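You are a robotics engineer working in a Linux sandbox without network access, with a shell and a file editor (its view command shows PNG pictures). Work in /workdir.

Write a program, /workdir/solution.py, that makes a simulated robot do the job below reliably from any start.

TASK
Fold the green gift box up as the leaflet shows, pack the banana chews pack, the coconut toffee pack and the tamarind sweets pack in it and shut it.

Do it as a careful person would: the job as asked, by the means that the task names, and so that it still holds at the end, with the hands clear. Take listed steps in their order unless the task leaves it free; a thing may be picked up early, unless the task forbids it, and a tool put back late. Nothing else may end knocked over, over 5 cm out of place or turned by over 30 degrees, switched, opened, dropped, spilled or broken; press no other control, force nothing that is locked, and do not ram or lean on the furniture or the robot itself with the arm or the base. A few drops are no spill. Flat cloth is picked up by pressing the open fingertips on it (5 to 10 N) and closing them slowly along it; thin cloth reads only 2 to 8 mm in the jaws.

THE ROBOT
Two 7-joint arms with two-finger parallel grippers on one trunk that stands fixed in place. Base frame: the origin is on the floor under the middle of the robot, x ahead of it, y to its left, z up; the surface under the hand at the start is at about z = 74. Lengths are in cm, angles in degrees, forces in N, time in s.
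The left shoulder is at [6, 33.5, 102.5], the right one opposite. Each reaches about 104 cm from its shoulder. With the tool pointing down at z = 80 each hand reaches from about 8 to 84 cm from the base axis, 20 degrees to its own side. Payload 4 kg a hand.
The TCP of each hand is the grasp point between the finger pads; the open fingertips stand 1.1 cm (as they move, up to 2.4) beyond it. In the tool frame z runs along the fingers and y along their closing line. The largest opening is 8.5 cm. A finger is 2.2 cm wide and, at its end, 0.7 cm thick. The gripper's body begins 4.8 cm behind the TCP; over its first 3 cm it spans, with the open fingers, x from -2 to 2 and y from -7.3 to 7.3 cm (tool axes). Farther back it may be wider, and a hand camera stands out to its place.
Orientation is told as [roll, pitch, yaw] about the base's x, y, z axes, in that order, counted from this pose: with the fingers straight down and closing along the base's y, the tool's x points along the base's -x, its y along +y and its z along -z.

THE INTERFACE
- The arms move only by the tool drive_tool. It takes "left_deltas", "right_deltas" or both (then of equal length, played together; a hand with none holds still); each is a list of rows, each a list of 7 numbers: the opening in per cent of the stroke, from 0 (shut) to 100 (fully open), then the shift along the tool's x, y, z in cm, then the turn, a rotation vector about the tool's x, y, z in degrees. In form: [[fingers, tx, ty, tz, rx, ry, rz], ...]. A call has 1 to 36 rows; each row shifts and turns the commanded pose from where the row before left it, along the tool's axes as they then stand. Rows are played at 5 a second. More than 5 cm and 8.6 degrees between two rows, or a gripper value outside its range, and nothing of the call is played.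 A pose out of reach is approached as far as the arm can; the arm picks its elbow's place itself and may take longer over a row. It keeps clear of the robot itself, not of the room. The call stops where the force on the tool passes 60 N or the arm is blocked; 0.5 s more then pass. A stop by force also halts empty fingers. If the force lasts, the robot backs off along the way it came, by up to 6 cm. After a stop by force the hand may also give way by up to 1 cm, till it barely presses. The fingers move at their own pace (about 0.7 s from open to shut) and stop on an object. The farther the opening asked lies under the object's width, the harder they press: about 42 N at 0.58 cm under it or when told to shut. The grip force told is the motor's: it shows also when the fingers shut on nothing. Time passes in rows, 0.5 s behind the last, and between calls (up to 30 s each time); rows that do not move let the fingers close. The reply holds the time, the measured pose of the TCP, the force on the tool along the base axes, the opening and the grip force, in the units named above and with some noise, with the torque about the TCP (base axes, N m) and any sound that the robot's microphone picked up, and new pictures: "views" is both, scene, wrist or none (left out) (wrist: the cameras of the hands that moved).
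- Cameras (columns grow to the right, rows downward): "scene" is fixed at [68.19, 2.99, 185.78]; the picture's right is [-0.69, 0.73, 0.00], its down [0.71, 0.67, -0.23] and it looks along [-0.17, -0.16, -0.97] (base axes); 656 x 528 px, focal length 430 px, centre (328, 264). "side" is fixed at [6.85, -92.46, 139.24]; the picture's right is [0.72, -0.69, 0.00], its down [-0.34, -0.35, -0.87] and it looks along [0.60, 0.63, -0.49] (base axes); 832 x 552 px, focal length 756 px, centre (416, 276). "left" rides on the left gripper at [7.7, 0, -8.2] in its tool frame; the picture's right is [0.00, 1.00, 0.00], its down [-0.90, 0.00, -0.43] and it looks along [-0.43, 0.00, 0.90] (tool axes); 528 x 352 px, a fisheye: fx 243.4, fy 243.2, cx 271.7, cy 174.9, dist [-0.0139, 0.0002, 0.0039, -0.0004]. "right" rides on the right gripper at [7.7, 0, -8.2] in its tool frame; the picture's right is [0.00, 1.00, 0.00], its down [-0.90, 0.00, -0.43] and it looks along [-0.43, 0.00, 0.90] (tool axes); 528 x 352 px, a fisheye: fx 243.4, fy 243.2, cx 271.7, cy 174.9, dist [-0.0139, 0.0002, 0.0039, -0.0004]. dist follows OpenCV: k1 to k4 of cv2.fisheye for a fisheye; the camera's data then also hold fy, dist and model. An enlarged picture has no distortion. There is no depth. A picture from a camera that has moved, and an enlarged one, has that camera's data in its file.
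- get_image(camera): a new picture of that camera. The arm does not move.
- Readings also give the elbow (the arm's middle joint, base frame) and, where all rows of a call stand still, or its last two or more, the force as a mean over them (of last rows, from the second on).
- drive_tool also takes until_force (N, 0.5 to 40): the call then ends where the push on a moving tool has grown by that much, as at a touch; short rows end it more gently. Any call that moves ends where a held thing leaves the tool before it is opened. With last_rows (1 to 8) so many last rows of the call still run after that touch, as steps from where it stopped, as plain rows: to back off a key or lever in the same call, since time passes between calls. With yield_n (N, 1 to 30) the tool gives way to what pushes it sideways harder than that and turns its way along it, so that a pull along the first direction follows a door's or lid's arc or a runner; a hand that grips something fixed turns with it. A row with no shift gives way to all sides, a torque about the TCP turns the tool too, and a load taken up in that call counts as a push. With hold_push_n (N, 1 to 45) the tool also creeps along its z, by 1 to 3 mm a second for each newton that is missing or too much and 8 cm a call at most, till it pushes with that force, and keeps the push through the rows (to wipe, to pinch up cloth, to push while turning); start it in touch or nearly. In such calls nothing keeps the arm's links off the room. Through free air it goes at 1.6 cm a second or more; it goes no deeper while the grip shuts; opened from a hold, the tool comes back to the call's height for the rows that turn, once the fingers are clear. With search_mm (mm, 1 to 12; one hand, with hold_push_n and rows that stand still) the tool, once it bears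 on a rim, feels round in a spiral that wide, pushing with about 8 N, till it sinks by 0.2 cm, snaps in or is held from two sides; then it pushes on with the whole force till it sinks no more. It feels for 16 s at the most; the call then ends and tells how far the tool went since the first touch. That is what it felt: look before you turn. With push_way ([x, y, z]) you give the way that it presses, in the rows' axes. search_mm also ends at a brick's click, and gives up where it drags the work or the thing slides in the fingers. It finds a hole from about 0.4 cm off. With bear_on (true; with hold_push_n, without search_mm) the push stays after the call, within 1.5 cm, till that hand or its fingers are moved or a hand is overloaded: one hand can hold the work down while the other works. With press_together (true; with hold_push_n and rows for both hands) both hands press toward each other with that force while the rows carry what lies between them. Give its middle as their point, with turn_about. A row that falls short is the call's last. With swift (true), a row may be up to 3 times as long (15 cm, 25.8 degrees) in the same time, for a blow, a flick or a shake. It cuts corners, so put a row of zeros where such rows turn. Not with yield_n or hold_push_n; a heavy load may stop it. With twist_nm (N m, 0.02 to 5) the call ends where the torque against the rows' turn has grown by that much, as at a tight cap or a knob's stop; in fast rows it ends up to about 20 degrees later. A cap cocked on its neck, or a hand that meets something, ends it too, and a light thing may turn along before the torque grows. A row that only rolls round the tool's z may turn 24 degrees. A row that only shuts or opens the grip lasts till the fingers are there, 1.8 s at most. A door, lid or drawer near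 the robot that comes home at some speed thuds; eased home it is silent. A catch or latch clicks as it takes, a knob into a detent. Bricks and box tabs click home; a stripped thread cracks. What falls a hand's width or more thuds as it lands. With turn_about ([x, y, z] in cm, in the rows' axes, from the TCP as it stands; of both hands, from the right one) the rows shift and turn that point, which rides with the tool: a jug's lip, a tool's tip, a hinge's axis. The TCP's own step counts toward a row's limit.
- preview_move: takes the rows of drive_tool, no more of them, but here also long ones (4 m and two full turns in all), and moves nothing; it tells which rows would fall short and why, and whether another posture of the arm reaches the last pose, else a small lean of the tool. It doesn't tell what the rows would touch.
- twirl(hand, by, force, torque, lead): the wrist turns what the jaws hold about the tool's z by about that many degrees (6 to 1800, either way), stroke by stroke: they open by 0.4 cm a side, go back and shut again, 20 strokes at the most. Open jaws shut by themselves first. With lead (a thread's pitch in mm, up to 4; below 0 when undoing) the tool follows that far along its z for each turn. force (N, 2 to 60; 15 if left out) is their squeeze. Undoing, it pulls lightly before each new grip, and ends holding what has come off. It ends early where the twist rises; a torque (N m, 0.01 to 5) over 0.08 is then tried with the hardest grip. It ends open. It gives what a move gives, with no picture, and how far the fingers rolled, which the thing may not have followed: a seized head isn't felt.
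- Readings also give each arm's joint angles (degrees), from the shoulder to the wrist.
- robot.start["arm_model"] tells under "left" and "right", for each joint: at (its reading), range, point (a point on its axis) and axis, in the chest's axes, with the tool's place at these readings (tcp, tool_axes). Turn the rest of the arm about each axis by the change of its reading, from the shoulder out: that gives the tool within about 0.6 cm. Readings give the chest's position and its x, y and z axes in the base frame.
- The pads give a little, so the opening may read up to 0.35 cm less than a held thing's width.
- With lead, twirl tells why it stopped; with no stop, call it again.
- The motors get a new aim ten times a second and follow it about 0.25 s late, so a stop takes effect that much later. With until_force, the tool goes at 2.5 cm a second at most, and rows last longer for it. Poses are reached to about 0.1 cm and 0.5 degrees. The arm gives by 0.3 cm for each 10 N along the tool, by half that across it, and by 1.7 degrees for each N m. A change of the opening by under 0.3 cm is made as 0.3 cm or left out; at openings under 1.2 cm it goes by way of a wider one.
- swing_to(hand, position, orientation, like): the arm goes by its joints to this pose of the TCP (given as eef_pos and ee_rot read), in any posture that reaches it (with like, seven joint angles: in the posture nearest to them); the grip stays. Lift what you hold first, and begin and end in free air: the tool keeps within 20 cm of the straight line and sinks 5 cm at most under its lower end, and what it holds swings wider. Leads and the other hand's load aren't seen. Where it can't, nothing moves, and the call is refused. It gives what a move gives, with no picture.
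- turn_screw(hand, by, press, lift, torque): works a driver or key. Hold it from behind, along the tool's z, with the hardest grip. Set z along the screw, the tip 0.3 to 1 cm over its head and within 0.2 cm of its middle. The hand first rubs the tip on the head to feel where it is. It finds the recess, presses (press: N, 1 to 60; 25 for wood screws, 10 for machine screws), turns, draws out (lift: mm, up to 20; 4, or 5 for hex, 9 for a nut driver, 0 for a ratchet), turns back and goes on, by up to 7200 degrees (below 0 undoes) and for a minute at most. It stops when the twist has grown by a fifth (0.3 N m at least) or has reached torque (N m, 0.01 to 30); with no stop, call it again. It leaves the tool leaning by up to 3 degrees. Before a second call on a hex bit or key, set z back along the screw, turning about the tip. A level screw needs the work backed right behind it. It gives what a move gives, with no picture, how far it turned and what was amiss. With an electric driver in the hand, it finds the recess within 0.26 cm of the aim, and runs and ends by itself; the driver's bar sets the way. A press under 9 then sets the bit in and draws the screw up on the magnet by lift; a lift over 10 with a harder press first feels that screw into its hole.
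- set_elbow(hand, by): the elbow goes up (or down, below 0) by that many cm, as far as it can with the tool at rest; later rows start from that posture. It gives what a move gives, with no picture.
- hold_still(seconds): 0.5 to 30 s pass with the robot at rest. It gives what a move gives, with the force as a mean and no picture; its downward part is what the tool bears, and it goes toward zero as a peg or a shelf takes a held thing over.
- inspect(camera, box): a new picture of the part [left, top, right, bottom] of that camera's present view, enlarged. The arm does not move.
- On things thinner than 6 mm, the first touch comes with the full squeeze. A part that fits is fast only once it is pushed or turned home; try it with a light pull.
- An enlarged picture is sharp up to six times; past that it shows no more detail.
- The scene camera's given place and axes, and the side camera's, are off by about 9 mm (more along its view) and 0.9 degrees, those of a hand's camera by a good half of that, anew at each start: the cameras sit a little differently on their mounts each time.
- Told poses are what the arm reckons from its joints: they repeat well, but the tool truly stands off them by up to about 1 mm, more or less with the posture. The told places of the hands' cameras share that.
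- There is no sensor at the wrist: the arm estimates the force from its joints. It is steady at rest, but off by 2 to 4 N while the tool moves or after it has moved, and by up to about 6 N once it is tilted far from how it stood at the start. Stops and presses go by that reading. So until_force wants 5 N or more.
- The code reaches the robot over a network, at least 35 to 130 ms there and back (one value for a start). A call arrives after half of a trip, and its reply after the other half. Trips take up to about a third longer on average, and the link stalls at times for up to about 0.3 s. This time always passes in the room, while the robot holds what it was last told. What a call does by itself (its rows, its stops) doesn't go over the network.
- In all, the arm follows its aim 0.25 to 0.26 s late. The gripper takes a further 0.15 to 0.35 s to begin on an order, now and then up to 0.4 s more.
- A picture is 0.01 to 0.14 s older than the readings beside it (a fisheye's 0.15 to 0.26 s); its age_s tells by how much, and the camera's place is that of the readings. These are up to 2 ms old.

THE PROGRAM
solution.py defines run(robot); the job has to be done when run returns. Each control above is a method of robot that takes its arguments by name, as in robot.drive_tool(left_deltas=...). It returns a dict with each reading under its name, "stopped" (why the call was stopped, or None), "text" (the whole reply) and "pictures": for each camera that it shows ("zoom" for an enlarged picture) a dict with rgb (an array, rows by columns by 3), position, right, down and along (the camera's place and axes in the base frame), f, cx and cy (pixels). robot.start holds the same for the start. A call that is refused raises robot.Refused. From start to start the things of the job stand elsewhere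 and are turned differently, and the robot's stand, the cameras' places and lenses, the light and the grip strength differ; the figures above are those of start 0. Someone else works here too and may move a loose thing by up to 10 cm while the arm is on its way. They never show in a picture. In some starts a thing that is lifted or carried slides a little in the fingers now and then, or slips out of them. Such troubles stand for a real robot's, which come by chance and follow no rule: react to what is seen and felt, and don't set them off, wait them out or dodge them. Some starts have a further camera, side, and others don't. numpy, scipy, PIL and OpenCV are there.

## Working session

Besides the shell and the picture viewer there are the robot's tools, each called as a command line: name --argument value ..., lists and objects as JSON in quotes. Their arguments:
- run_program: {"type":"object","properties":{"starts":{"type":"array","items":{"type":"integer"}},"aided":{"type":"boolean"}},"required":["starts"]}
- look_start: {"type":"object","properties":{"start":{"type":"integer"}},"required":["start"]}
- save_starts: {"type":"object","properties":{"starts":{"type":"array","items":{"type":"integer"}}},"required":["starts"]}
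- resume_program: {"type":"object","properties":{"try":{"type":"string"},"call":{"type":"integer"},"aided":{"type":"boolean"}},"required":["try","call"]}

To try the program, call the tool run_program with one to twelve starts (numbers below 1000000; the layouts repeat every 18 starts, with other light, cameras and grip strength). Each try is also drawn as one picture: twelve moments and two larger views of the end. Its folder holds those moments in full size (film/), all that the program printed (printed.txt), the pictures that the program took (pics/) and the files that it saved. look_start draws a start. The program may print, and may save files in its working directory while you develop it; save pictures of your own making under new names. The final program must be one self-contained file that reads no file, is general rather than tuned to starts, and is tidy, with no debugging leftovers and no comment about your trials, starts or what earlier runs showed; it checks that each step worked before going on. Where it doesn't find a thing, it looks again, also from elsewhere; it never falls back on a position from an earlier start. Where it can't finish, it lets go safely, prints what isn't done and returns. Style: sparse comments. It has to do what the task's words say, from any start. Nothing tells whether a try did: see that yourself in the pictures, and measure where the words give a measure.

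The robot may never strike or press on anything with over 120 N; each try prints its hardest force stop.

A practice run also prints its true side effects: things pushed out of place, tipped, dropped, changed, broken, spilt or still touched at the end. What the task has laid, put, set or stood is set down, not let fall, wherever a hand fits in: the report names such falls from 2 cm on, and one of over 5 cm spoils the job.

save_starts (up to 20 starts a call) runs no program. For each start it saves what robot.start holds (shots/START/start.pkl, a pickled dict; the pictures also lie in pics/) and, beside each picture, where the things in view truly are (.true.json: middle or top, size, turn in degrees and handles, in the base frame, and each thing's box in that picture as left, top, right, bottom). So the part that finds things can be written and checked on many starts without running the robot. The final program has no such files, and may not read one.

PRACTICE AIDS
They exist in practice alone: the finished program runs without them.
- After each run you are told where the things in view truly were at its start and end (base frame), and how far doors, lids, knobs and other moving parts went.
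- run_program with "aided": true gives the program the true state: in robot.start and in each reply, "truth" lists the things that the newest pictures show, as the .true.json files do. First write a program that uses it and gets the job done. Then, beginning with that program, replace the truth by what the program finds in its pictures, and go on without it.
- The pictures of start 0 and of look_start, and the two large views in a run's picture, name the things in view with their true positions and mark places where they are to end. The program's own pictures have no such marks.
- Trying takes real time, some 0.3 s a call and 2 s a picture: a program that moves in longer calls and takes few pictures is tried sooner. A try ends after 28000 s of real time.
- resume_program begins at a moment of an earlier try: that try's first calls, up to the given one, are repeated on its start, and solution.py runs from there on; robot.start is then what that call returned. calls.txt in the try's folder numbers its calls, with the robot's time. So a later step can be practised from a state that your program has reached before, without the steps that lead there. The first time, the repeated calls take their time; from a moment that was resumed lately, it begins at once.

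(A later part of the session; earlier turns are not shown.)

```bash
cd /workdir; ls runs/052_start103 runs/052_start103/film; tail -62 runs/052_start103/calls.txt | cut -c1-170; cat > tmp/ends.py <<'E'
# last hand-camera pictures of each run
import sys,glob,cv2,numpy as np
L=[]
for d in sorted(glob.glob(f'/workdir/runs/{sys.argv[1]}_start*')):
    im=cv2.imread(sorted(glob.glob(d+'/pics/*_right.png'))[-1])[40:300,228:528]; cv2.putText(im,d.split('start')[-1],(4,16),0,0.6,(0,255,255),2); L.append(im)
while len(L)%4: L.append(L[0]*0)
cv2.imwrite('/workdir/tmp/m.png',np.vstack([np.hstack(L[i:i+4]) for i in range(0,len(L),4)]))
E
python3 tmp/ends.py 052
```

```text
runs/052_start103:
calls.txt
film
film.png
pics
printed.txt
solution.py

runs/052_start103/film:
00_0s.png
01_46s.png
02_69s.png
03_97s.png
04_128s.png
05_167s.png
06_200s.png
07_264s.png
08_339s.png
09_422s.png
10_525s.png
11_632s.png
171 481.0 s drive_tool
172 482.6 s drive_tool
173 483.7 s drive_tool
174 486.1 s drive_tool
175 488.6 s drive_tool
176 489.3 s drive_tool
177 493.0 s drive_tool
178 496.2 s drive_tool
179 497.8 s drive_tool
180 500.9 s drive_tool
181 502.7 s drive_tool
182 516.3 s swing_to
183 519.2 s drive_tool
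184 521.2 s drive_tool
185 521.9 s drive_tool
186 522.0 s inspect
187 522.1 s get_image
188 522.2 s get_image
189 524.7 s drive_tool
190 528.2 s drive_tool
191 529.4 s drive_tool
192 531.5 s drive_tool
193 534.0 s drive_tool
194 538.4 s drive_tool
195 540.0 s hold_still
196 542.1 s drive_tool
197 547.8 s drive_tool
198 549.4 s hold_still
199 556.7 s drive_tool
200 560.3 s hold_still
201 564.6 s drive_tool
202 566.8 s drive_tool
203 569.7 s drive_tool
204 569.8 s inspect
205 569.9 s get_image
206 570.0 s get_image
207 573.1 s drive_tool
208 577.2 s drive_tool
209 578.1 s drive_tool
210 579.6 s drive_tool
211 582.0 s drive_tool
212 582.8 s drive_tool
213 583.5 s drive_tool
214 586.1 s drive_tool
215 590.5 s drive_tool
216 592.1 s hold_still
217 593.4 s drive_tool
218 599.0 s drive_tool
219 600.6 s hold_still
220 608.0 s drive_tool
221 611.5 s hold_still
222 615.9 s drive_tool
223 617.4 s drive_tool
224 619.8 s drive_tool
225 622.7 s drive_tool
226 622.8 s inspect
227 622.9 s get_image
228 623.0 s get_image
229 626.7 s drive_tool
230 627.8 s drive_tool
231 630.6 s drive_tool
232 631.8 s drive_tool
```

View /workdir/tmp/m.png

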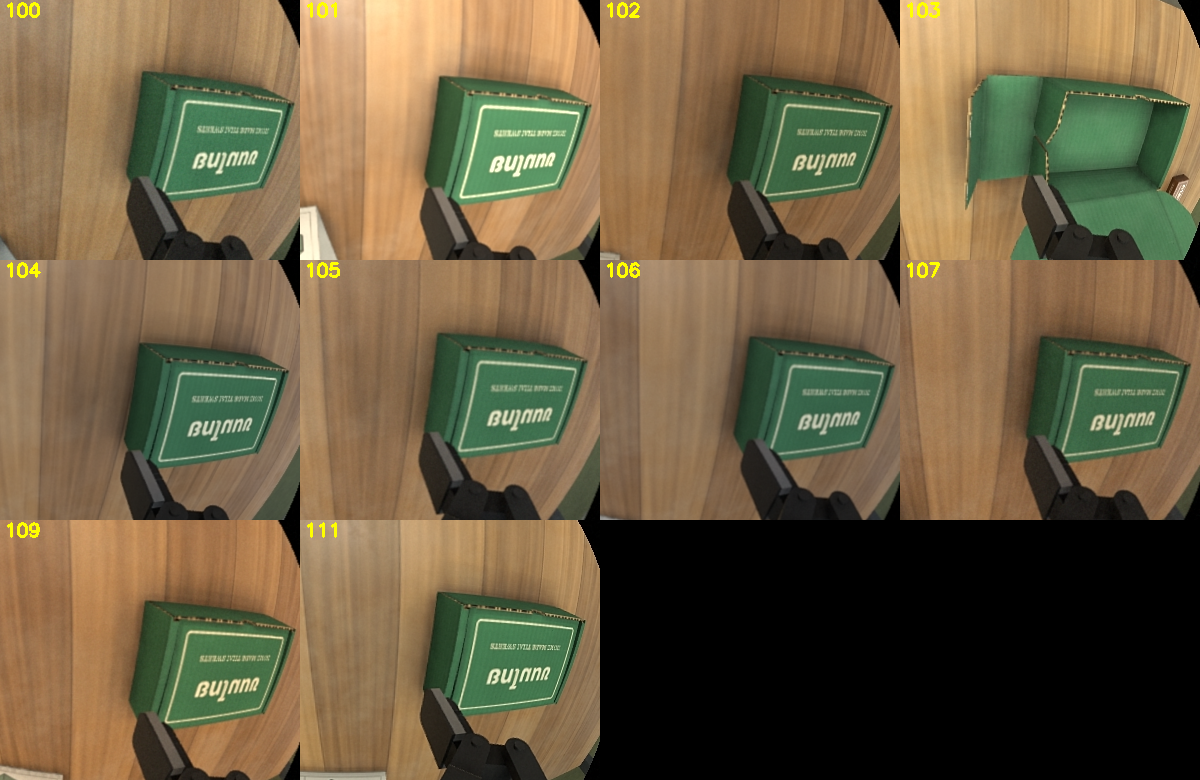

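```bash
cd /workdir; ls; ls dev dev/old; wc -l dev/*.py solution.py; cmp solution.py dev/old/final_v1.py && echo same
```

```text
__pycache__
dev
pics
runs
shots
solution.py
start0
tmp
dev:
core.py
dbg.py
ed.py
env.py
final
head.py
job.py
joints.py
kin.py
lg
lg2
lid.py
mk
mock.py
mont.py
old
ops.py
plan.py
replay.py
see.py
tail.py
viz.py

dev/old:
a1.py
a2.py
a3.py
a4.py
a5.py
a6.py
a7.py
a8.py
core.py
d1.py
dbg.py
e1.py
e2.py
e3.py
e4.py
e5.py
e6.py
e7.py
e8.py
e9.py
final_v1.py
job_046.py
job_048.py
job_049pre.py
job_050.py
lib0.py
lib1.py
lid.py
ops.py
p1.py
see_046.py
see_049.py
see_050.py
   193 dev/core.py
    80 dev/dbg.py
     9 dev/ed.py
     4 dev/env.py
     1 dev/head.py
   715 dev/job.py
    10 dev/joints.py
   108 dev/kin.py
   126 dev/lid.py
    61 dev/mock.py
    13 dev/mont.py
   226 dev/ops.py
    78 dev/plan.py
    25 dev/replay.py
   265 dev/see.py
    12 dev/tail.py
    23 dev/viz.py
  1227 solution.py
  3176 total
same
```

```bash
cd /workdir; cat dev/job.py
```

```text
HOME = (1, 34, -35, 80, 20, 72, 142)
SURVEY = ((42, 28), (60, 20), (40, 45))
TRIES = 2
HINGE = vec(0, 6.65, 6.65)
PLUMB = aim(W, -V)
SLOTS = {'banana': -6.1, 'coconut': 6.2, 'tamarind': 0}


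def lid_axes(rise):
    """Along the lid from its hinge, and its inward normal."""
    return -V * cosd(rise) + W * sind(rise), -V * sind(rise) - W * cosd(rise)


def straddle(first, second, up, cam, step=1.2):
    """Jaws whose fingertips' inner edges stand at the two points."""
    across = unit(second - first)
    up = unit(up - across * (up @ across))
    side = np.cross(across, up)
    return Pose((first + second) / 2, aim(up, side * np.sign(side @ cam)), np.linalg.norm(second - first), step)


def scoop(s, u, v, length, cam):
    """Open jaws whose lower finger slides along the table under a raised flap."""
    axes = aim(tilt(54, s * U), cam)
    finger = vec(0, -np.sign(axes[2, 1]) * 3.83, -0.33)
    return [Pose((s * (u + out), v, w), axes, 7, step, finger)
            for out, w, step in ((length + 2, 6, 3), (length + 1.5, 0.65, 1.5), (3.6, 0.65, 0.8))]


def over_wall(s, at, gap, lean, back, step):
    """Jaws astride a side wall, leaning out and back; `at` is the inner fingertip's low corner."""
    axes = aim(tilt(lean, s * U), V) @ turn(V, back)
    return Pose(vec(s, 1, 1) * at, axes, gap, step, (-1.1, np.sign(axes[0, 1]) * -s * gap / 2, 0))


def clamp(s, w, gap, step=0.3, back=38):
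    return over_wall(s, (10.53 - gap / 2, 2.2, w), gap, 0, back, step)


class Job(Arms):
    def __init__(self, robot):
        super().__init__(robot)
        self.mounts = {camera: np.zeros(6) for camera in ('scene', *HANDS)}
        self.place, self.folds, self.locked = None, {}, {}
        self.packs, self.stowed, self.carrier = {}, [], None
        self.to_do = ['fold the box', *(f'put the {name} pack in' for name in SLOTS), 'shut the lid']

    # Looking

    def view(self, camera):
        return View(self.call('get_image', camera=camera)['pictures'][camera], self.mounts[camera])

    def close_up(self):
        seen = self.overview.pixels(faces(self.place, self.folds).reshape(-1, 3))
        size = self.overview.rgb.shape[1::-1]
        box = np.clip([seen.min(0) - 35, seen.max(0) + 35], 0, size).astype(int)
        return View(self.call('inspect', camera='scene', box=box.ravel().tolist())['pictures']['zoom'], self.mounts['scene'])

    def views(self):
        return [self.close_up()] + [self.view(hand) for hand in HANDS]

    def look(self, expected=None):
        """Finds the box anew and measures its walls, its lid and the folds that are expected to have changed."""
        expected = expected or {}
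        loose = [name for name in {**expected, 'front': 0, 'back': 0, 'lid': 0} if name not in self.locked]
        shapes = [{**self.folds, **change, **self.locked} for change in ([expected, {}] if expected else [{}])]
        for again in (False, True):
            views, place = self.views(), self.place
            if again:
                shifts = [(x, y, yaw) for x in range(-12, 13, 3) for y in range(-12, 13, 3) for yaw in (-12, 0, 12)]
                place = likeliest(views, [(place + shift, shapes[0]) for shift in shifts])[0]
            place, folds, agreement = likeliest(views, [fit(views, place, shape, loose) for shape in shapes])
            self.seen(views, loose, agreement, place, folds)  #D
            if agreement > 0.55 if again else agreement > 0.75 and np.linalg.norm((place - self.place)[:2]) < 2:
                self.place, self.folds = place, folds
                self.set_frame(*place)
                return
        raise Failed('the box was not made out in the pictures')

    def look_at_lid(self, expected):
        self.move({'left': [Pose((-1, -6, 27), aim(tilt(22, -V), -V), STROKE)],
                   'right': [Pose((19, 11, 28), aim(tilt(12, U), -V), STROKE)]})
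        self.look(expected)
        self.stand_by()

    def survey(self):
        """Finds the blank and the packs, from further places if need be."""
        self.both(lambda s: [self.here(HAND[s], W * max(0, 36 - self.tip(HAND[s])[2]), STROKE)])
        views = []
        for x, y in SURVEY:
            for s, hand in HAND.items():
                self.swing(hand, (x, -s * y, TABLE + 38), DOWN, HOME)
            fresh = [self.view(camera) for camera in self.mounts]
            self.overview = fresh[0]
            views += fresh
            place, share = find_blank(views)
            if share < 0.6:
                continue
            self.place = fit(views, place, {}, calibrate=True)[0]
            for name in PACKS:
                match, place = find_pack(fresh, name, taken=self.packs.values()) if name not in self.packs else (0, None)
                if match > 0.6:
                    self.packs[name] = place
                if match: self.found(name, match, place)  #D
            if len(self.packs) == len(PACKS):
                self.seen(views, (), share)  #D
                return views
        raise Failed('the box or a pack was not found')

    def find_flat(self):
        views = [self.view(hand) for hand in HANDS]
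        place, share = find_blank(views)
        if share < 0.5:
            views.append(self.view('scene'))
            place, share = find_blank(views)
        self.place, _, agreement = fit(views, place, {})
        self.set_frame(*self.place)
        self.seen(views, (), agreement); log('   share', share)  #D

    def calibrate(self):
        """Sets the cameras' mounts right by views of the flat blank from three sides."""
        views = []
        for cam, u, v in ((lambda s: -V, 15, 6), (lambda s: -s * U, 19, 6), (lambda s: V, 13, 6)):
            self.both(lambda s: [Pose((s * u, v, 20), aim(W, cam(s)), STROKE)])
            views += [self.view(hand) for hand in HANDS]
        self.both(lambda s: [Pose((s * 19, 3, 20), aim(W, -s * U), STROKE)])
        self.stand_by()
        views += self.views()
        self.place, _, agreement = fit(views, self.place, {}, calibrate=True)
        self.set_frame(*self.place)
        self.seen(views, (), agreement)  #D
        return agreement > 0.7

    def flipped(self, hand):
        return self.state[hand + '_joint angles'][5] < 0

    def stand_by(self):
        if not self.both(lambda s: [Pose((s * 22, -4, 17), PLUMB, STROKE)], may_stop=True) or any(map(self.flipped, HANDS)):
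            self.back_off()
        self.anchor(*HANDS)

    def let_go(self):
        """Sets a carried pack down, frees the card and draws both hands clear, wherever they are."""
        if self.carrier:
            self.set_down()
        for hand in sorted(HANDS, key=lambda hand: -self.tip(hand)[2]):
            gap = min(max(self.gap[hand], self.width(hand) + 1.5), STROKE)
            self.go(hand, *[self.here(hand, gap=gap)] * 4, self.here(hand, self.here(hand).axes[:, 2] * -7, gap, 1), may_stop=True)
            self.go(hand, self.here(hand, W * max(0, 33 - self.tip(hand)[2])), may_stop=True)

    def back_off(self):
        """Goes to stand by on a way high over the box, where a flipped wrist can be swung back."""
        self.let_go()
        self.set_frame(*self.place)
        for s, hand in HAND.items():
            above = Pose((s * 22, -4, 33), PLUMB, STROKE, 4)
            if self.flipped(hand) or not self.go(hand, above, may_stop=True) or self.flipped(hand):
                self.swing(hand, self.origin + self.axes @ above.tcp, self.axes @ PLUMB, HOME)
        self.both(lambda s: [Pose((s * 22, -4, 17), PLUMB, STROKE)])

    # The packs

    def grip_axes(self, s, place):
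        """Tool axes for a pack, in its own frame; the hand leans back for a far one."""
        along = turn(W, place[2])[:2, 0]
        back = np.sign(along @ (shoulder(s) - place[:2]))
        wrist = lambda lean: np.linalg.norm(place[:2] + along * back * 31 * sind(lean) - shoulder(s))
        lean = next((lean for lean in (0, 10, 20, 30) if wrist(lean) < 69), 36)
        return aim(tilt(lean, back * U), U * np.sign(along @ (-0.35, s)))

    def sight_pack(self, s, name):
        """Hovers over a pack until it is seen right below the hand."""
        hand, others = HAND[s], [place for other, place in self.packs.items() if other != name]
        for height in (13, 13, 22, 13, 17, 13):
            was = self.packs[name]
            self.set_frame(*was)
            axes = self.grip_axes(s, was)
            self.go(hand, Pose(-axes[:, 2] * height, axes, STROKE, 4))
            self.anchor(hand)
            match, place = find_pack([self.view(hand)], name, was, (14, 14), taken=others)
            self.found(name, match, place)  #D
            if match > 0.47 and np.linalg.norm((place - was)[:2]) < 2.5 and abs(wrap(place[2] - was[2], 180)) < 15:
                self.packs[name] = place
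                return
            if match < 0.6:
                match, place = max((match, place), find_pack([self.view('scene'), self.view(HAND[-s])], name, taken=others),
                                   key=lambda found: found[0])
                self.found(name, match, place)  #D
            if match > 0.55:
                self.packs[name] = place
        raise Failed(f'the {name} pack was not found')

    def pick(self, s, name, height=0.7):
        """Grips a pack across its width; tells where the fingertips are, in the pack's frame."""
        hand, width = HAND[s], PACKS[name][1]
        for _ in range(4):
            self.sight_pack(s, name)
            self.set_frame(*self.packs[name])
            inside = bool(self.locked) and np.all(np.abs(self.in_box(self.packs[name])[:2]) < (10.5, 6.5))
            axes, gap = self.grip_axes(s, self.packs[name]), width + 0.9 if inside else 8.2
            at = W * (height + 0.8 * abs(axes[2, 0]) + CARD * inside)
            self.go(hand, Pose(W * (8 if inside else 4), axes, gap))
            if self.go(hand, Pose(at + W * 0.2, axes, gap, 1.5), until_force=12, may_stop=True):
                self.go(hand, *[Pose(at, axes, width - 0.5)] * 4)
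                self.show('gripped', hand)  #D
                if self.holds(hand, name):
                    self.carrier = s
                    return at - W * CARD * inside
            self.go(hand, *[self.here(hand, gap=gap)] * 3, self.here(hand, W * 9, gap))
        raise Failed(f'the {name} pack could not be gripped')

    def holds(self, hand, name):
        return abs(self.width(hand) - PACKS[name][1]) < 0.35

    def release(self, spare):
        hand, self.carrier = HAND[self.carrier], None
        gap = min(self.width(hand) + spare, STROKE)
        self.go(hand, *[self.here(hand, gap=gap)] * 3, self.here(hand, W * 2.5, gap))

    def set_down(self):
        """Puts what is carried on the table, clear of the box."""
        s, hand = self.carrier, HAND[self.carrier]
        self.set_frame(*self.place)
        u, v, w = self.tip(hand)
        if self.locked and abs(u) < 18 and abs(v) < 14:
            self.go(hand, *[self.here(hand, shift) for shift in ((0, 0, 9.5 - w), (0, -2 - v, 9.5 - w), (s * 20 - u, -2 - v, 9.5 - w))])
        self.go(hand, self.here(hand, W * (0.6 - self.tip(hand)[2])), until_force=10, may_stop=True)
        self.release(2)

    def side_of(self, name):
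        return -1 if self.packs[name][1] > 0 else 1

    def clear_the_way(self, table, room):
        def in_the_way(name):
            far = np.linalg.norm(self.packs[name][:2] - shoulder(self.side_of(name))) > 70
            return far or room[cell(pack_corners(name, self.packs[name]))].min() <= 2

        for name in sorted(PACKS, key=lambda name: -abs(self.packs[name][1])):
            for _ in range(3):
                if not in_the_way(name):
                    break
                s = self.side_of(name)
                spot = parking_place(name, self.packs, table, room, s)
                self.park(s, name, spot)
                if np.linalg.norm((self.packs[name] - spot)[:2]) < 1.5:
                    break
            else:
                raise Failed(f'the {name} pack could not be moved out of the way')

    def park(self, s, name, spot):
        hand, width = HAND[s], PACKS[name][1]
        at = self.pick(s, name)
        axes = self.here(hand).axes
        self.go(hand, self.here(hand, W * 3.5, step=1.5))
        self.set_frame(*spot[:2], np.round(self.packs[name][2] / 180) * 180)
        if self.holds(hand, name):
            self.go(hand, Pose(at + W * 3.5, axes, width - 0.5))
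            self.packs[name] = spot
            self.go(hand, Pose(at, axes, width - 0.5, 1), until_force=10, may_stop=True)
        self.show(f'parked {spot}', hand)  #D
        self.release(2.5)
        self.go(hand, self.here(hand, W * 9))
        self.sight_pack(s, name)

    def place_in_box(self, s, name):
        """Sets a pack down between the walls and, but for the middle one, slides it aside."""
        hand, width, u = HAND[s], PACKS[name][1], SLOTS[name]
        height = self.pick(s, name, 0.7 if u else 1.15)[2] + CARD
        at, over = np.clip(u, -3.5, 3.5), height + 8
        pose = lambda u, w, gap, step=3.0, v=0.4: Pose((u, v, w), PLUMB, gap, step)

        def carry(*poses):
            self.go(hand, *poses)
            self.anchor(hand)
            if not self.holds(hand, name):
                self.carrier = None
                raise Failed(f'the {name} pack slipped out')

        carry(self.here(hand, W * 8))
        self.set_frame(*self.place)
        if abs(self.tip(hand)[0]) > 11:
            carry(pose(s * 19, over, width - 0.5, v=-8))
            self.look()
            carry(pose(s * 14, over, width - 0.5, v=-12), pose(at, over, width - 0.5, v=-12))
        carry(pose(at, over, width - 0.5))
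        match, place = find_pack([self.view(hand)], name, self.measured(hand)[0], (3, 3), over - height + CARD)
        self.found(name, match, place)  #D
        slid = self.in_box(place)[1] - 0.4 if match > 0.5 else 0
        self.go(hand, *[pose(at, w, width - 0.5, 1, 0.4 - slid) for w in (over, height)], until_force=10, may_stop=True)
        self.show('down', hand)  #D
        if self.tip(hand)[2] > height + 1.6:
            raise Failed(f'the {name} pack met something')
        self.release(0.6)
        if u:
            behind = lambda middle, clear: middle - np.sign(u) * (width / 2 + clear)
            self.go(hand, *[pose(behind(at, 1.6), 4, 0)] * 2, pose(behind(at, 1.6), 1.1, 0, 1.5),
                    pose(behind(u, 1.1), 1.1, 0, 0.7), pose(behind(at, 1.6), 1.5, 0))
        self.go(hand, self.here(hand, W * 10))

    def in_box(self, place):
        """A place (x, y, yaw), told from the box."""
        return turn(W, -self.place[2]) @ (place - self.place)

    def lies_well(self, name):
        """Whether a pack is in the box, clear of the lid's flaps and of the room for those to come."""
        u, v, _ = pack_corners(name, self.in_box(self.packs[name])).T
        clear = all(u.max() < slot - 3.1 or u.min() > slot + 3.1 for other, slot in SLOTS.items() if other not in (name, *self.stowed))
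        return clear and np.abs(u).max() < 9.4 and -5.7 < v.min() and v.max() < 6.9
< truncated lines 311-447 >
...ends it."""
        def ear(wall, gap=0, step=1.5):
            fold, radial = np.interp(wall, (0, 90, 160), (42, 0, -40)), turn(-U, wall) @ -V
            out = turn(-U, wall) @ vec(cosd(fold), 0, sind(fold))
            return Pose(vec(10.5, -6.65, 0.15) + radial * 3.6 + out * 2.4, aim(out * cosd(14) + radial * sind(14), radial), gap, step)

        self.both(lambda s: [Pose((19 * s + 3, -9, 13), PLUMB)])
        if self.folds.get(('front ear', 1), 0) < 20:
            self.press('left', -2, -8.5, aim(tilt(10, -V), -V), STROKE, 1.4)
            self.pry(1, 10.5, -9.5, 6.2, -V)
            self.unpress('left')
        self.press('left', -1, 1.8, aim(tilt(6, -V), -V), STROKE, 1.7)
        self.go('right', *scoop(1, 10.5, -10.3, 6.2, -V), ear(0, 1.6, 0.5), *[ear(0)] * 4)
        self.show('ear', 'right')  #D
        self.check_grip('right')
        self.go('right', *[ear(a) for a in range(5, 151, 5)])
        self.show('150', 'right', 1)  #D
        self.wait(20)
        self.go('right', *[ear(a) for a in range(145, 84, -5)])
        self.go('right', *[self.here('right', gap=4)] * 4, self.here('right', self.here('right').axes[:, 2] * -7, 4))
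        self.unpress('left')
        self.go('right', Pose((24, -5, 14), aim(tilt(42, U), -V)))

    def sweep_ear(self, s, t):
        """A fingertip sweeps the front (t = -1) or back (t = 1) ear round its crease, well past square."""
        def pose(a, radius=4.8, clear=0.0, w=0.0, step=1.2):
            along, outer = vec(s * cosd(a), -t * sind(a), 0), vec(s * sind(a), t * cosd(a), 0)
            axes = aim(tilt(42, s * U) - V * (np.interp(a, (70, 140), (0, 0.35)) if t > 0 else 0), -V)
            thick = np.abs(axes[:, :2].T @ outer) @ (1.1, 0.65)
            return Pose(vec(s * 10.5, t * 6.75, 1.1 + w) + along * radius + outer * (0.15 + thick + clear), axes, 0, step)

        self.go(HAND[s], pose(-22, 7.5, 1, 8, 3), pose(-22, 7.5, 1, 0, 2), pose(-22, 5.3, 1),
                *[pose(a, np.interp(a, (30, 90), (5.3, 4.8))) for a in range(-22, 155, 8)], pose(155))
        self.wait(4)
        self.go(HAND[s], *[pose(a, step=2) for a in range(155, 59, -15)], pose(60, 6, 1.5, 1, 2), pose(60, 9, 2, 9, 3))

    def turn_ears_in(self, s):
        self.go(HAND[s], Pose((s * 24, -3, 12), aim(tilt(42, s * U), -V)))
        self.press(HAND[-s], -s * 3, -0.5, aim(tilt(6, -V), -V), 7, 1.4)
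        self.sweep_ear(s, -1)
        self.sweep_ear(s, 1)
        self.unpress(HAND[-s])

    def raise_side(self, s):
        """Creases the inner wall, lifts the side flap by it and pushes the outer wall upright."""
        hand = HAND[s]

        def under(u, w, gap, step=1.0):
            return Pose(vec(s * u, 0, w) - vec(s * cosd(54), 0, -sind(54)) * gap / 2, aim(tilt(54, s * U), -V), gap, step)

        def push(u, w, step=1.0, lean=42):
            return Pose((s * u, 0, w), aim(tilt(lean, s * U), -s * U), 0, step)

        self.move({hand: [Pose((s * 26, 0, 12), PLUMB)], HAND[-s]: [Pose((-s * 8, 0, 14), aim(tilt(10, -s * U), s * U - V), 3)]})
        self.press(HAND[-s], -s * 3.7, 0.3, aim(tilt(20, -s * U), s * U), 2, 1.5)
        self.pry(s, 18, 0, 6.3, -V)
        self.go(hand, under(26.5, 6, 7, 3), under(25.5, 0.7, 7, 2), under(19.2, 0.7, 7), under(17.8, 3, 7.5),
                under(15.8, 4.3, STROKE), under(14, 4.8, STROKE))
        self.wait(1)
        self.go(hand, under(17, 5, STROKE, 2), under(24, 8, STROKE, 2), push(24, 7, 2), push(21, 3.3, 2, 52),
                push(18, 3.5, 1, 52), push(16, 5.2, 1, 50), push(13.8, 6.6, 1, 46), push(11.3, 7.3))
        self.wait(3)
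        self.go(hand, push(12.5, 7.6, 0.6), push(18.5, 8, 2), Pose((s * 24, 0, 12), aim(tilt(30, s * U), -V), 5))
        self.unpress(HAND[-s])

    def roll_side(self, s):
        """Rolls the inner wall down over the ears and clamps it against the outer wall."""
        hand, helper = HAND[s], HAND[-s]

        def roll(u, w, gap, lean, step=1.0, back=27):
            return over_wall(s, (u, 1, w), gap, lean, back, step)

        def hold(w, gap, step=0.25):
            return Pose((-s * 10.5, 0, w), aim(W, s * U), gap, step)

        self.move({hand: [Pose((s * 26, 0, 13), aim(tilt(50, s * U), -V), 3)], helper: [hold(14, STROKE, 3)]})
        if self.locked:
            self.go(helper, hold(8, 4.4, 2), hold(5.8, 4.4, 0.4))
        else:
            # Closing on the far ears' top edges draws the front and back walls upright.
            self.go(helper, hold(7.8, STROKE, 2), hold(6.6, STROKE, 0.5), hold(6.2, 7), hold(5.8, 5.5), *[hold(5.6, 4.4)] * 2)
        self.show('drawn', helper, 1)  #D
        self.go(hand, Pose((s * 23, 0, 9), aim(tilt(50, s * U), W), 3), roll(18.5, 10, 5, 50, 2, 10), roll(14, 11, 6.5, 50, 1.5, 20),
                roll(9.8, 10.8, 6.5, 50), roll(7.2, 9.3, 6.4, 48), roll(6.3, 7.4, 5.9, 36), roll(6.5, 5.8, 5.1, 26),
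                roll(7.1, 4.3, 4.15, 16), roll(8.2, 3.2, 2.9, 7, back=29), roll(9, 2.6, 2.2, 0, back=32))
        self.show('down', hand, 1)  #D
        self.go(hand, over_wall(s, (9, 2.2, 2.4), 2.2, 0, 38, 0.7), clamp(s, 2.4, 1.5), *[clamp(s, 2.4, 0.2)] * 5)
        self.show('clamp', hand, 1)  #D
        self.go(helper, self.here(helper, W * 2, step=0.7), self.here(helper, W * 7))
        self.press_home(s)

    def press_home(self, s):
        """The jaws' linkage bears on the wall's top while they work the inner wall's tabs into their slots."""
        hand, clicks = HAND[s], self.clicks
        self.go(hand, clamp(s, 2.4, 1.2))
        for depth in (-0.7, -0.9, -0.9, -1.0, -1.0):
            for w, gap, step in ((1.1, 1.2, 0.3), (1.1, 0.6, 0.3), (depth, 0.6, 0.25), (depth, 1.3, 0.25), (depth, 1.3, 0.3)):
                self.go(hand, clamp(s, w, gap, step), may_stop=True)
            self.show('pressed', hand)  #D
            if self.clicks > clicks:
                self.locked.update({(name, s): 90 for name in ('outer', 'top', 'inner', 'front ear', 'back ear')}, front=90, back=90)
                break
        self.go(hand, clamp(s, 2.4, 1.3, 0.6), *[clamp(s, 2.4, 4, 0.6)] * 4, clamp(s, 5, 4, 1.5, 30), clamp(s, 10, 4, 2, 30))
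        self.back_off()

    def press_again(self, s):
        self.go(HAND[s], Pose((s * 20, 0, 14), aim(W, -s * U), 6), clamp(s, 11, 6, 2, 10), clamp(s, 5, 6, 1, 20), clamp(s, 2.4, 5),
                *[clamp(s, 2.4, 0.2)] * 5)
        self.press_home(s)

    def crease_wings(self):
        """Both hands grip the lid's wings and fold them in, each in turn past square."""
        def pose(s, fold, gap, lift=0, step=1.5, rise=100):
            along, inward = lid_axes(rise)
            out = s * U * cosd(fold) + inward * sind(fold)
            axes = turn(U, max(0, rise - 97)) @ aim(along + out * 0.25, -out)
            return Pose(HINGE + s * 9.7 * U + along * (8.3 + lift) + out * 3.3, axes, gap, step)

        found = {s: np.clip(self.folds.get(('wing', s), 0), 0, 70) for s in HAND}
        rise = 90 - self.folds['lid']
        self.both(lambda s: [Pose((s * 17, 5, 23), aim(W, -s * U), 8), pose(s, found[s], 8, 6, 3, rise), pose(s, found[s], 8, rise=rise),
                             pose(s, found[s], 4, rise=rise / 2 + 50), pose(s, found[s], 2), *[pose(s, found[s], 0)] * 4])
        self.show('wings', HANDS, 1)  #D
        self.check_grip(*HANDS)
        self.both(lambda s: [pose(s, a, 0) for a in np.linspace(found[s], 80, 11)])
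        for first in HAND:
            self.both(lambda s: [pose(s, a if s == first else 85, 0) for a in range(88, 121, 8)])
            self.wait(3)
            self.both(lambda s: [pose(s, a if s == first else 85, 0) for a in range(112, 85, -8)])
        self.both(lambda s: [pose(s, a, 0, rise=105) for a in (80, 72, 64)] + [pose(s, 64, 3, rise=105)] * 4
                  + [pose(s, 64, 3, 5, rise=105), Pose((s * 20, 3, 23), aim(W, -s * U), 3)])

    def pinch_wings(self):
        """Pinches the wings flat against the lid, from where they spring back to square."""
        along, inward = lid_axes(93 - self.folds['lid'])

        def pose(s, out, front, back, step=1.0):
            at = HINGE + s * (9.7 + out) * U + along * 7.3
            return straddle(at - inward * (0.15 + back), at + inward * front, s * U + along * 0.65, along, step)

        away = lambda s: Pose((s * 22, 3, 24), aim(tilt(20, s * U), -s * U), 4)
        self.both(lambda s: [away(s), pose(s, 8, 3.2, 1.5, 3), pose(s, 4, 3.2, 1.5), pose(s, 0.3, 3.3, 1.2), pose(s, -2.2, 3, 0.3),
                             pose(s, -2.9, 2.2, 0), *[pose(s, -3, 1.55, 0)] * 2])
        self.show('pinched', HANDS, 1)  #D
        self.wait(6)
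        self.both(lambda s: [pose(s, -2.8, 2.5, 0), pose(s, -2, 3.3, 0), pose(s, 0, 3.3, 0), pose(s, 3, 3.3, 1, 1.5),
                             pose(s, 9, 3.3, 1, 3), away(s)])

    def hold_wall(self):
        axes = aim(tilt(24, -V), -V)
        self.go('right', Pose((16, -4, 16), axes, 4), Pose((10.5, -3, 9), axes, 4), Pose((10.5, -1.5, 4.3), axes, 4, 1.5),
                *[Pose((10.5, -1.5, 4.3), axes, 0)] * 3)
        self.show('holds', 'right')  #D

    def free_wall(self):
        self.go('right', *[self.here('right', gap=4)] * 3, self.here('right', W * 6, 4))

    def crease_tuck(self):
        """The left hand grips the tuck flap and overbends it while the right holds the box."""
        def pose(rise, fold, gap, lift=0, step=1.5, back=0):
            along, inward = lid_axes(rise)
            out = along * cosd(fold) + inward * sind(fold)
            up = out * cosd(25) - U * sind(25)
            return Pose(HINGE + along * 12.95 + out * 2.8 - U * 2 + up * lift - inward * back, aim(up, U), gap, step)

        bent = lambda fold: pose(np.interp(fold, (20, 136), (96, 148)), fold, 0)
        self.hold_wall()
        self.go('left', Pose((-14, 8, 29), aim(W, U), STROKE), pose(96, 0, STROKE, 6, 3, 2.8), pose(96, 0, STROKE, back=2.8),
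                pose(96, 0, 4, back=1), *[pose(96, 0, 0)] * 4)
        self.show('tuck', 'left', 1)  #D
        self.check_grip(*HANDS)
        self.go('left', *[bent(a) for a in range(8, 137, 8)])
        self.show('folded', 'left', 1)  #D
        self.wait(4)
        self.go('left', *[bent(a) for a in range(128, 79, -8)], pose(118, 76, 0), *[pose(118, 76, 3)] * 4, pose(118, 76, 3, 4.5, 2),
                Pose((-12, 2, 26), aim(W, U), 3))
        self.free_wall()

    def tip_lid(self):
        """A fingertip pushes the lid from behind until it stays about upright."""
        pose = lambda u, v, w, step=3.0: Pose((u, v, w), aim(tilt(25, -U), U), 0, step)
        self.go('left', pose(-19, 3, 20), pose(-18, 16.5, 17), pose(0, 16.5, 17), pose(0, 6.8, 17, 1.2))
        self.wait(2)
        self.go('left', pose(0, 12, 17.5, 1.2), pose(-17, 12, 20), pose(-19, 2, 20))

    def shut(self):
        """Jaws astride the tuck's crease keep it folded in while they bring the lid down."""
        def astride(rise):
            along, inward = lid_axes(rise)
            fold = np.interp(rise, (35, 70, 105), (113, 108, 116))
            crease, down = HINGE + along * 12.95, along * cosd(fold) + inward * sind(fold)
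            on_lid = crease - along * np.interp(rise, (40, 80, 105), (5, 2.3, 1.3)) - inward * 0.15
            on_tuck = crease + down * np.interp(rise, (25, 60), (3, 3.6)) + (along * sind(fold) - inward * cosd(fold)) * 0.15
            return straddle(on_lid, on_tuck, W - U * 0.25, U, 1)

        def on_top(rise):
            along, inward = lid_axes(rise)
            at = HINGE + along * 8.2 - inward * 0.15
            return straddle(at, at - V * 6.8 + W * 0.3, W, U, 0.4)

        def over(v, w, step=3.0):
            return Pose(HINGE + lid_axes(first)[0] * 12.95 + (0, v, w), aim(W, U), 5, step)

        first = 95 if self.folds['lid'] < 10 else 90 - min(self.folds['lid'], 90)
        self.go('left', Pose((-12, 4, 26), aim(W, U), 5), over(-0.2, 4.5))
        if first > 25:
            self.go('left', over(-0.5, 2, 1), over(-0.8, -0.5, 1),
                    *[astride(rise) for rise in (*range(95, 29, -5), 27, 24, 20, 17) if rise <= first + 3])
        self.show('low', 'left', 1)  #D
        self.go('left', *[on_top(rise) for rise in (17, 12, 6, 0, -3)])
        self.show('shut', 'left')  #D
        self.wait(15)
        self.go('left', self.here('left', W * 3, step=0.5), self.here('left', (-12, 0, 10)))

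    def fold(self, what, step, wanted, others=None, look=None):
        """Does a step until the `wanted` folds are seen within their (least, usual, most) angles."""
        for _ in range(TRIES):
            try:
                step()
                self.stand_by()
            except Failed as trouble:
                log('TROUBLE', what, trouble); self.show('trouble', j=True)  #D
                self.back_off()
            (look or self.look)({**{name: usual for name, (_, usual, _) in wanted.items()}, **(others or {})})
            if all(least < self.folds[name] < most for name, (least, _, most) in wanted.items()):
                return
            log('NOT DONE', what)  #D
        raise Failed(f'could not {what}')

    def lock_side(self, s):
        def roll_or_press():
            (self.press_again if self.folds['outer', s] > 80 else self.roll_side)(s)

        self.fold('raise a side', lambda: self.raise_side(s), {('outer', s): (30, 48, 75)}, {('inner', s): 33})
        for _ in range(TRIES):
            self.fold('roll a side in', roll_or_press, {('outer', s): (80, 90, 110)}, {('top', s): 90, ('inner', s): 90})
            if ('inner', s) in self.locked:
                return
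        raise Failed("a side wall's tabs did not click home")

    def fold_walls(self):
        self.fold('raise the back wall', self.raise_back, {'back': (65, 86, 120)},
                  {'lid': -17, ('wing', -1): 4, ('back ear', -1): -24, ('back ear', 1): -24})
        self.fold('raise the front wall', self.raise_front, {'front': (65, 84, 120)}, {('front ear', -1): -16, ('front ear', 1): 0})
        for s in (1, -1):
            self.fold('turn the ears in', lambda: self.turn_ears_in(s), {(ear, s): (65, 88, 115) for ear in ('front ear', 'back ear')})
        for s in HAND:
            self.lock_side(s)

    def fold_lid(self):
        wings = lambda *angles: {('wing', s): angles for s in HAND}
        self.fold('crease the wings', self.crease_wings, wings(45, 64, 110), {'lid': -15}, self.look_at_lid)
        self.fold('fold the wings in', self.pinch_wings, wings(85, 93, 120), {'lid': -17}, self.look_at_lid)
        self.fold('crease the tuck flap', self.crease_tuck, {'tuck': (55, 76, 120)}, {'lid': -28}, self.look_at_lid)

    def close(self):
        self.fold('stand the lid up', self.tip_lid, {'lid': (-15, -6, 15)}, look=self.look_at_lid)
        self.fold('shut the lid', self.shut, {'lid': (85, 90, 180)}, {'tuck': 90})

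    def work(self):
        self.lay_out()
        if ONLY_LAYOUT: return  #D
        self.fold_walls()
        self.fold_lid()
        self.to_do.pop(0)
        for name in SLOTS:
            self.stow(name)
            self.to_do.pop(0)
        self.close()
```

```bash
cd /workdir; sed -n 305,450p dev/job.py
```

```text
    def lies_well(self, name):
        """Whether a pack is in the box, clear of the lid's flaps and of the room for those to come."""
        u, v, _ = pack_corners(name, self.in_box(self.packs[name])).T
        clear = all(u.max() < slot - 3.1 or u.min() > slot + 3.1 for other, slot in SLOTS.items() if other not in (name, *self.stowed))
        return clear and np.abs(u).max() < 9.4 and -5.7 < v.min() and v.max() < 6.9

    def stow(self, name):
        for spare_tries in (3, 2, 1, 0):
            s, set_down = self.side_of(name), True
            try:
                self.place_in_box(s, name)
            except Failed as trouble:
                log('TROUBLE', trouble); self.show('trouble', j=True)  #D
                set_down = False
                self.back_off()
                self.look()
            self.go(HAND[s], Pose((SLOTS[name] * 0.6, -1, 15), PLUMB, STROKE))
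            above, others = self.view(HAND[s]), [place for other, place in self.packs.items() if other != name]
            self.stand_by()
            self.look()
            match, place = find_pack([above], name, self.place, (9, 12), CARD, others)
            self.found(name, match, place)  #D
            if match > 0.42:
                self.packs[name] = place
                log('   in box', self.in_box(place))  #D
                if self.lies_well(name) and (set_down or spare_tries < 3):
                    self.stowed.append(name)
                    return
        raise Failed(f'the {name} pack could not be put in the box')

    # The flat blank

    def drag(self, goal):
        """Two fingertips slide the blank toward a place; it follows them by about three fifths."""
        spin, shift = wrap(goal[2] - self.place[2]), self.axes.T @ vec(*(goal - self.place)[:2], 0)
        share = 1.65 * min(1, 25 / max(abs(spin), 0.1), 7 / max(np.linalg.norm(shift), 0.1))
        spin, shift = spin * share, shift * share
        steps = int(max(abs(spin) / 4, np.linalg.norm(shift) / 1.2, 1))

        def pose(s, t, w, step=3.0):
            first = vec(0, 1.5, 0) - shift * 0.2 + turn(W, -spin / 2) @ self.axes.T @ V * -s * 12
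            at = lambda t: shift * t + turn(W, spin * t) @ first
            # Leaning back, the fingertips ride over the creases.
            return Pose(at(t) + W * w, aim(tilt(8, at(0) - at(1)), self.axes.T @ -U), 0, step)

        self.both(lambda s: [pose(s, 0, 7, 4), pose(s, 0, 1.3, 2), pose(s, 0, -0.15, 0.5)], may_stop=True)
        self.both(lambda s: [pose(s, t, -0.15) for t in np.arange(1, steps + 1) / steps], may_stop=True)
        self.show(f'dragged {shift} {spin:.0f}')  #D
        self.both(lambda s: [self.here(HAND[s], W * 1.5, step=0.7), self.here(HAND[s], W * 18, STROKE, 4)])
        self.anchor(*HANDS)
        self.find_flat()

    def slide(self, route):
        self.set_frame(*self.place)
        for stop in route:
            near, turned, strokes = (1.2, 2.5, 8) if stop is route[-1] else (3.5, 10, 2)
            for _ in range(strokes):
                if np.linalg.norm((stop - self.place)[:2]) < near and abs(wrap(stop[2] - self.place[2])) < turned:
                    break
                self.drag(stop)
        if np.linalg.norm((route[-1] - self.place)[:2]) > 3 or abs(wrap(route[-1][2] - self.place[2])) > 5:
            raise Failed('the blank could not be slid into place')

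    def lay_out(self):
        views = self.survey()
        route = plan_route(self.place, table_top(views, self.place, self.packs.values(), 1))
        table = table_top(views, self.place, self.packs.values(), 2)
        room = needed_room(self.place, route)
        self.planned(table, route, room)  #D
        self.clear_the_way(table, room)
        self.slide(route)
        if not self.calibrate():
            self.find_flat()
            self.slide(route[-1:])
            if not self.calibrate():
                raise Failed('the blank was not made out in the pictures')

    # Folding

    def press(self, hand, u, v, axes, gap, depth):
        """Holds the card down with the fingertips."""
        at = vec(u, v, CARD + 0.77 * abs(axes[2, 0]))
        self.go(hand, Pose(at - axes[:, 2] * 10, axes, gap), Pose(at + W * 0.8, axes, gap), Pose(at - W * depth, axes, gap, 0.5))
        self.show('hold', hand)  #D

    def unpress(self, hand):
        self.go(hand, self.here(hand, W * 2.2, step=0.7), self.here(hand, W * 2.2 - self.here(hand).axes[:, 2] * 9))

    def check_grip(self, *hands):
        if min(map(self.width, hands)) < CARD / 2:
            raise Failed('the card is not in the jaws')

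    def pry(self, s, u, v, length, cam):
        """A fingertip butts against a flat flap's edge and carries it up round its crease at u."""
        hand, axes = HAND[s], aim(W, cam)
        pose = lambda out, w, step: Pose((s * (u + out), v, w), axes, 0, step, axes.T @ U * -s * 0.65)
        self.go(hand, pose(length + 1, 8, 3))
        for depth in (0.2, 0.35, 0.5):
            self.go(hand, pose(length + 1, 0.8, 2))
            self.anchor(hand)
            self.go(hand, pose(length + 1, -depth, 0.35), pose(length - 0.9, -depth, 0.35))
            radius = s * self.tip(hand)[0] - u - 1.35
            self.show(f'edge {radius + 0.7 - length:.2f}', hand)  #D
            if self.tip(hand)[2] < 0.2 and radius > length - 1.4:
                break
            self.go(hand, self.here(hand, W * 1.2))
        else:
            raise Failed('the fingertip did not catch the edge')
        self.go(hand, *[pose(radius * cosd(a) + 0.13 * sind(a), 0.15 + radius * sind(a) - 0.13 * cosd(a) - 0.2 * max(0, 1 - a / 10), 0.6)
                        for a in range(0, 73, 4)])
        self.show('pried', hand)  #D
        self.wait(1)
        self.go(hand, self.here(hand, (s * 0.7, 0, 1.2), step=0.7), self.here(hand, (s * 3, 0, 4)))

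    def raise_back(self):
        """The left hand takes the lid by its wing and overbends the back wall."""
        def wing(wall, fold, lid, gap=0, step=1.5):
            axes = turn(U, wall + lid)
            crease = vec(0, 6.65, 0.15) + turn(U, wall) @ V * 6.5 + axes @ vec(-9.7, 5.85, 0)
            out = axes @ vec(-cosd(fold), 0, sind(fold))
            return Pose(crease + out * 2, aim(out, axes @ V), gap, step)

        self.go('left', Pose((-17, 20, 10), aim(W, U)))
        if self.folds.get(('wing', -1), 0) < 20:
            self.press('right', 4, 20.5, aim(tilt(20, -V), -V), STROKE, 1.4)
            self.pry(-1, 9.7, 20.5, 5.5, V)
            self.unpress('right')
        self.press('right', -3, -3.5, aim(tilt(33, -V), -V), STROKE, 1.5)
        self.go('left', *scoop(-1, 9.7, 19, 5.5, V), wing(0, 45, 0, 1.6, 0.5), *[wing(0, 45, 0)] * 4)
        self.show('wing', 'left')  #D
        self.check_grip('left')
        self.go('left', *[wing(a, np.interp(a, (5, 70, 120, 160), (45, 0, 0, -20)), np.interp(a, (100, 160), (0, -50)))
                          for a in range(5, 161, 5)])
        self.show('160', 'left', 1)  #D
        self.wait(25)
        self.go('left', *[wing(a, np.interp(a, (85, 160), (5, -20)), np.interp(a, (85, 160), (-15, -50))) for a in range(155, 84, -5)])
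        self.go('left', *[self.here('left', gap=5)] * 4, self.here('left', U * -7, 5))
        self.unpress('right')
        self.go('left', Pose((-22, 0, 16), aim(tilt(30, -U), U)))

    def raise_front(self):
        """The right hand takes the front wall by its ear and overbends it."""
        def ear(wall, gap=0, step=1.5):
            fold, radial = np.interp(wall, (0, 90, 160), (42, 0, -40)), turn(-U, wall) @ -V
            out = turn(-U, wall) @ vec(cosd(fold), 0, sind(fold))
```

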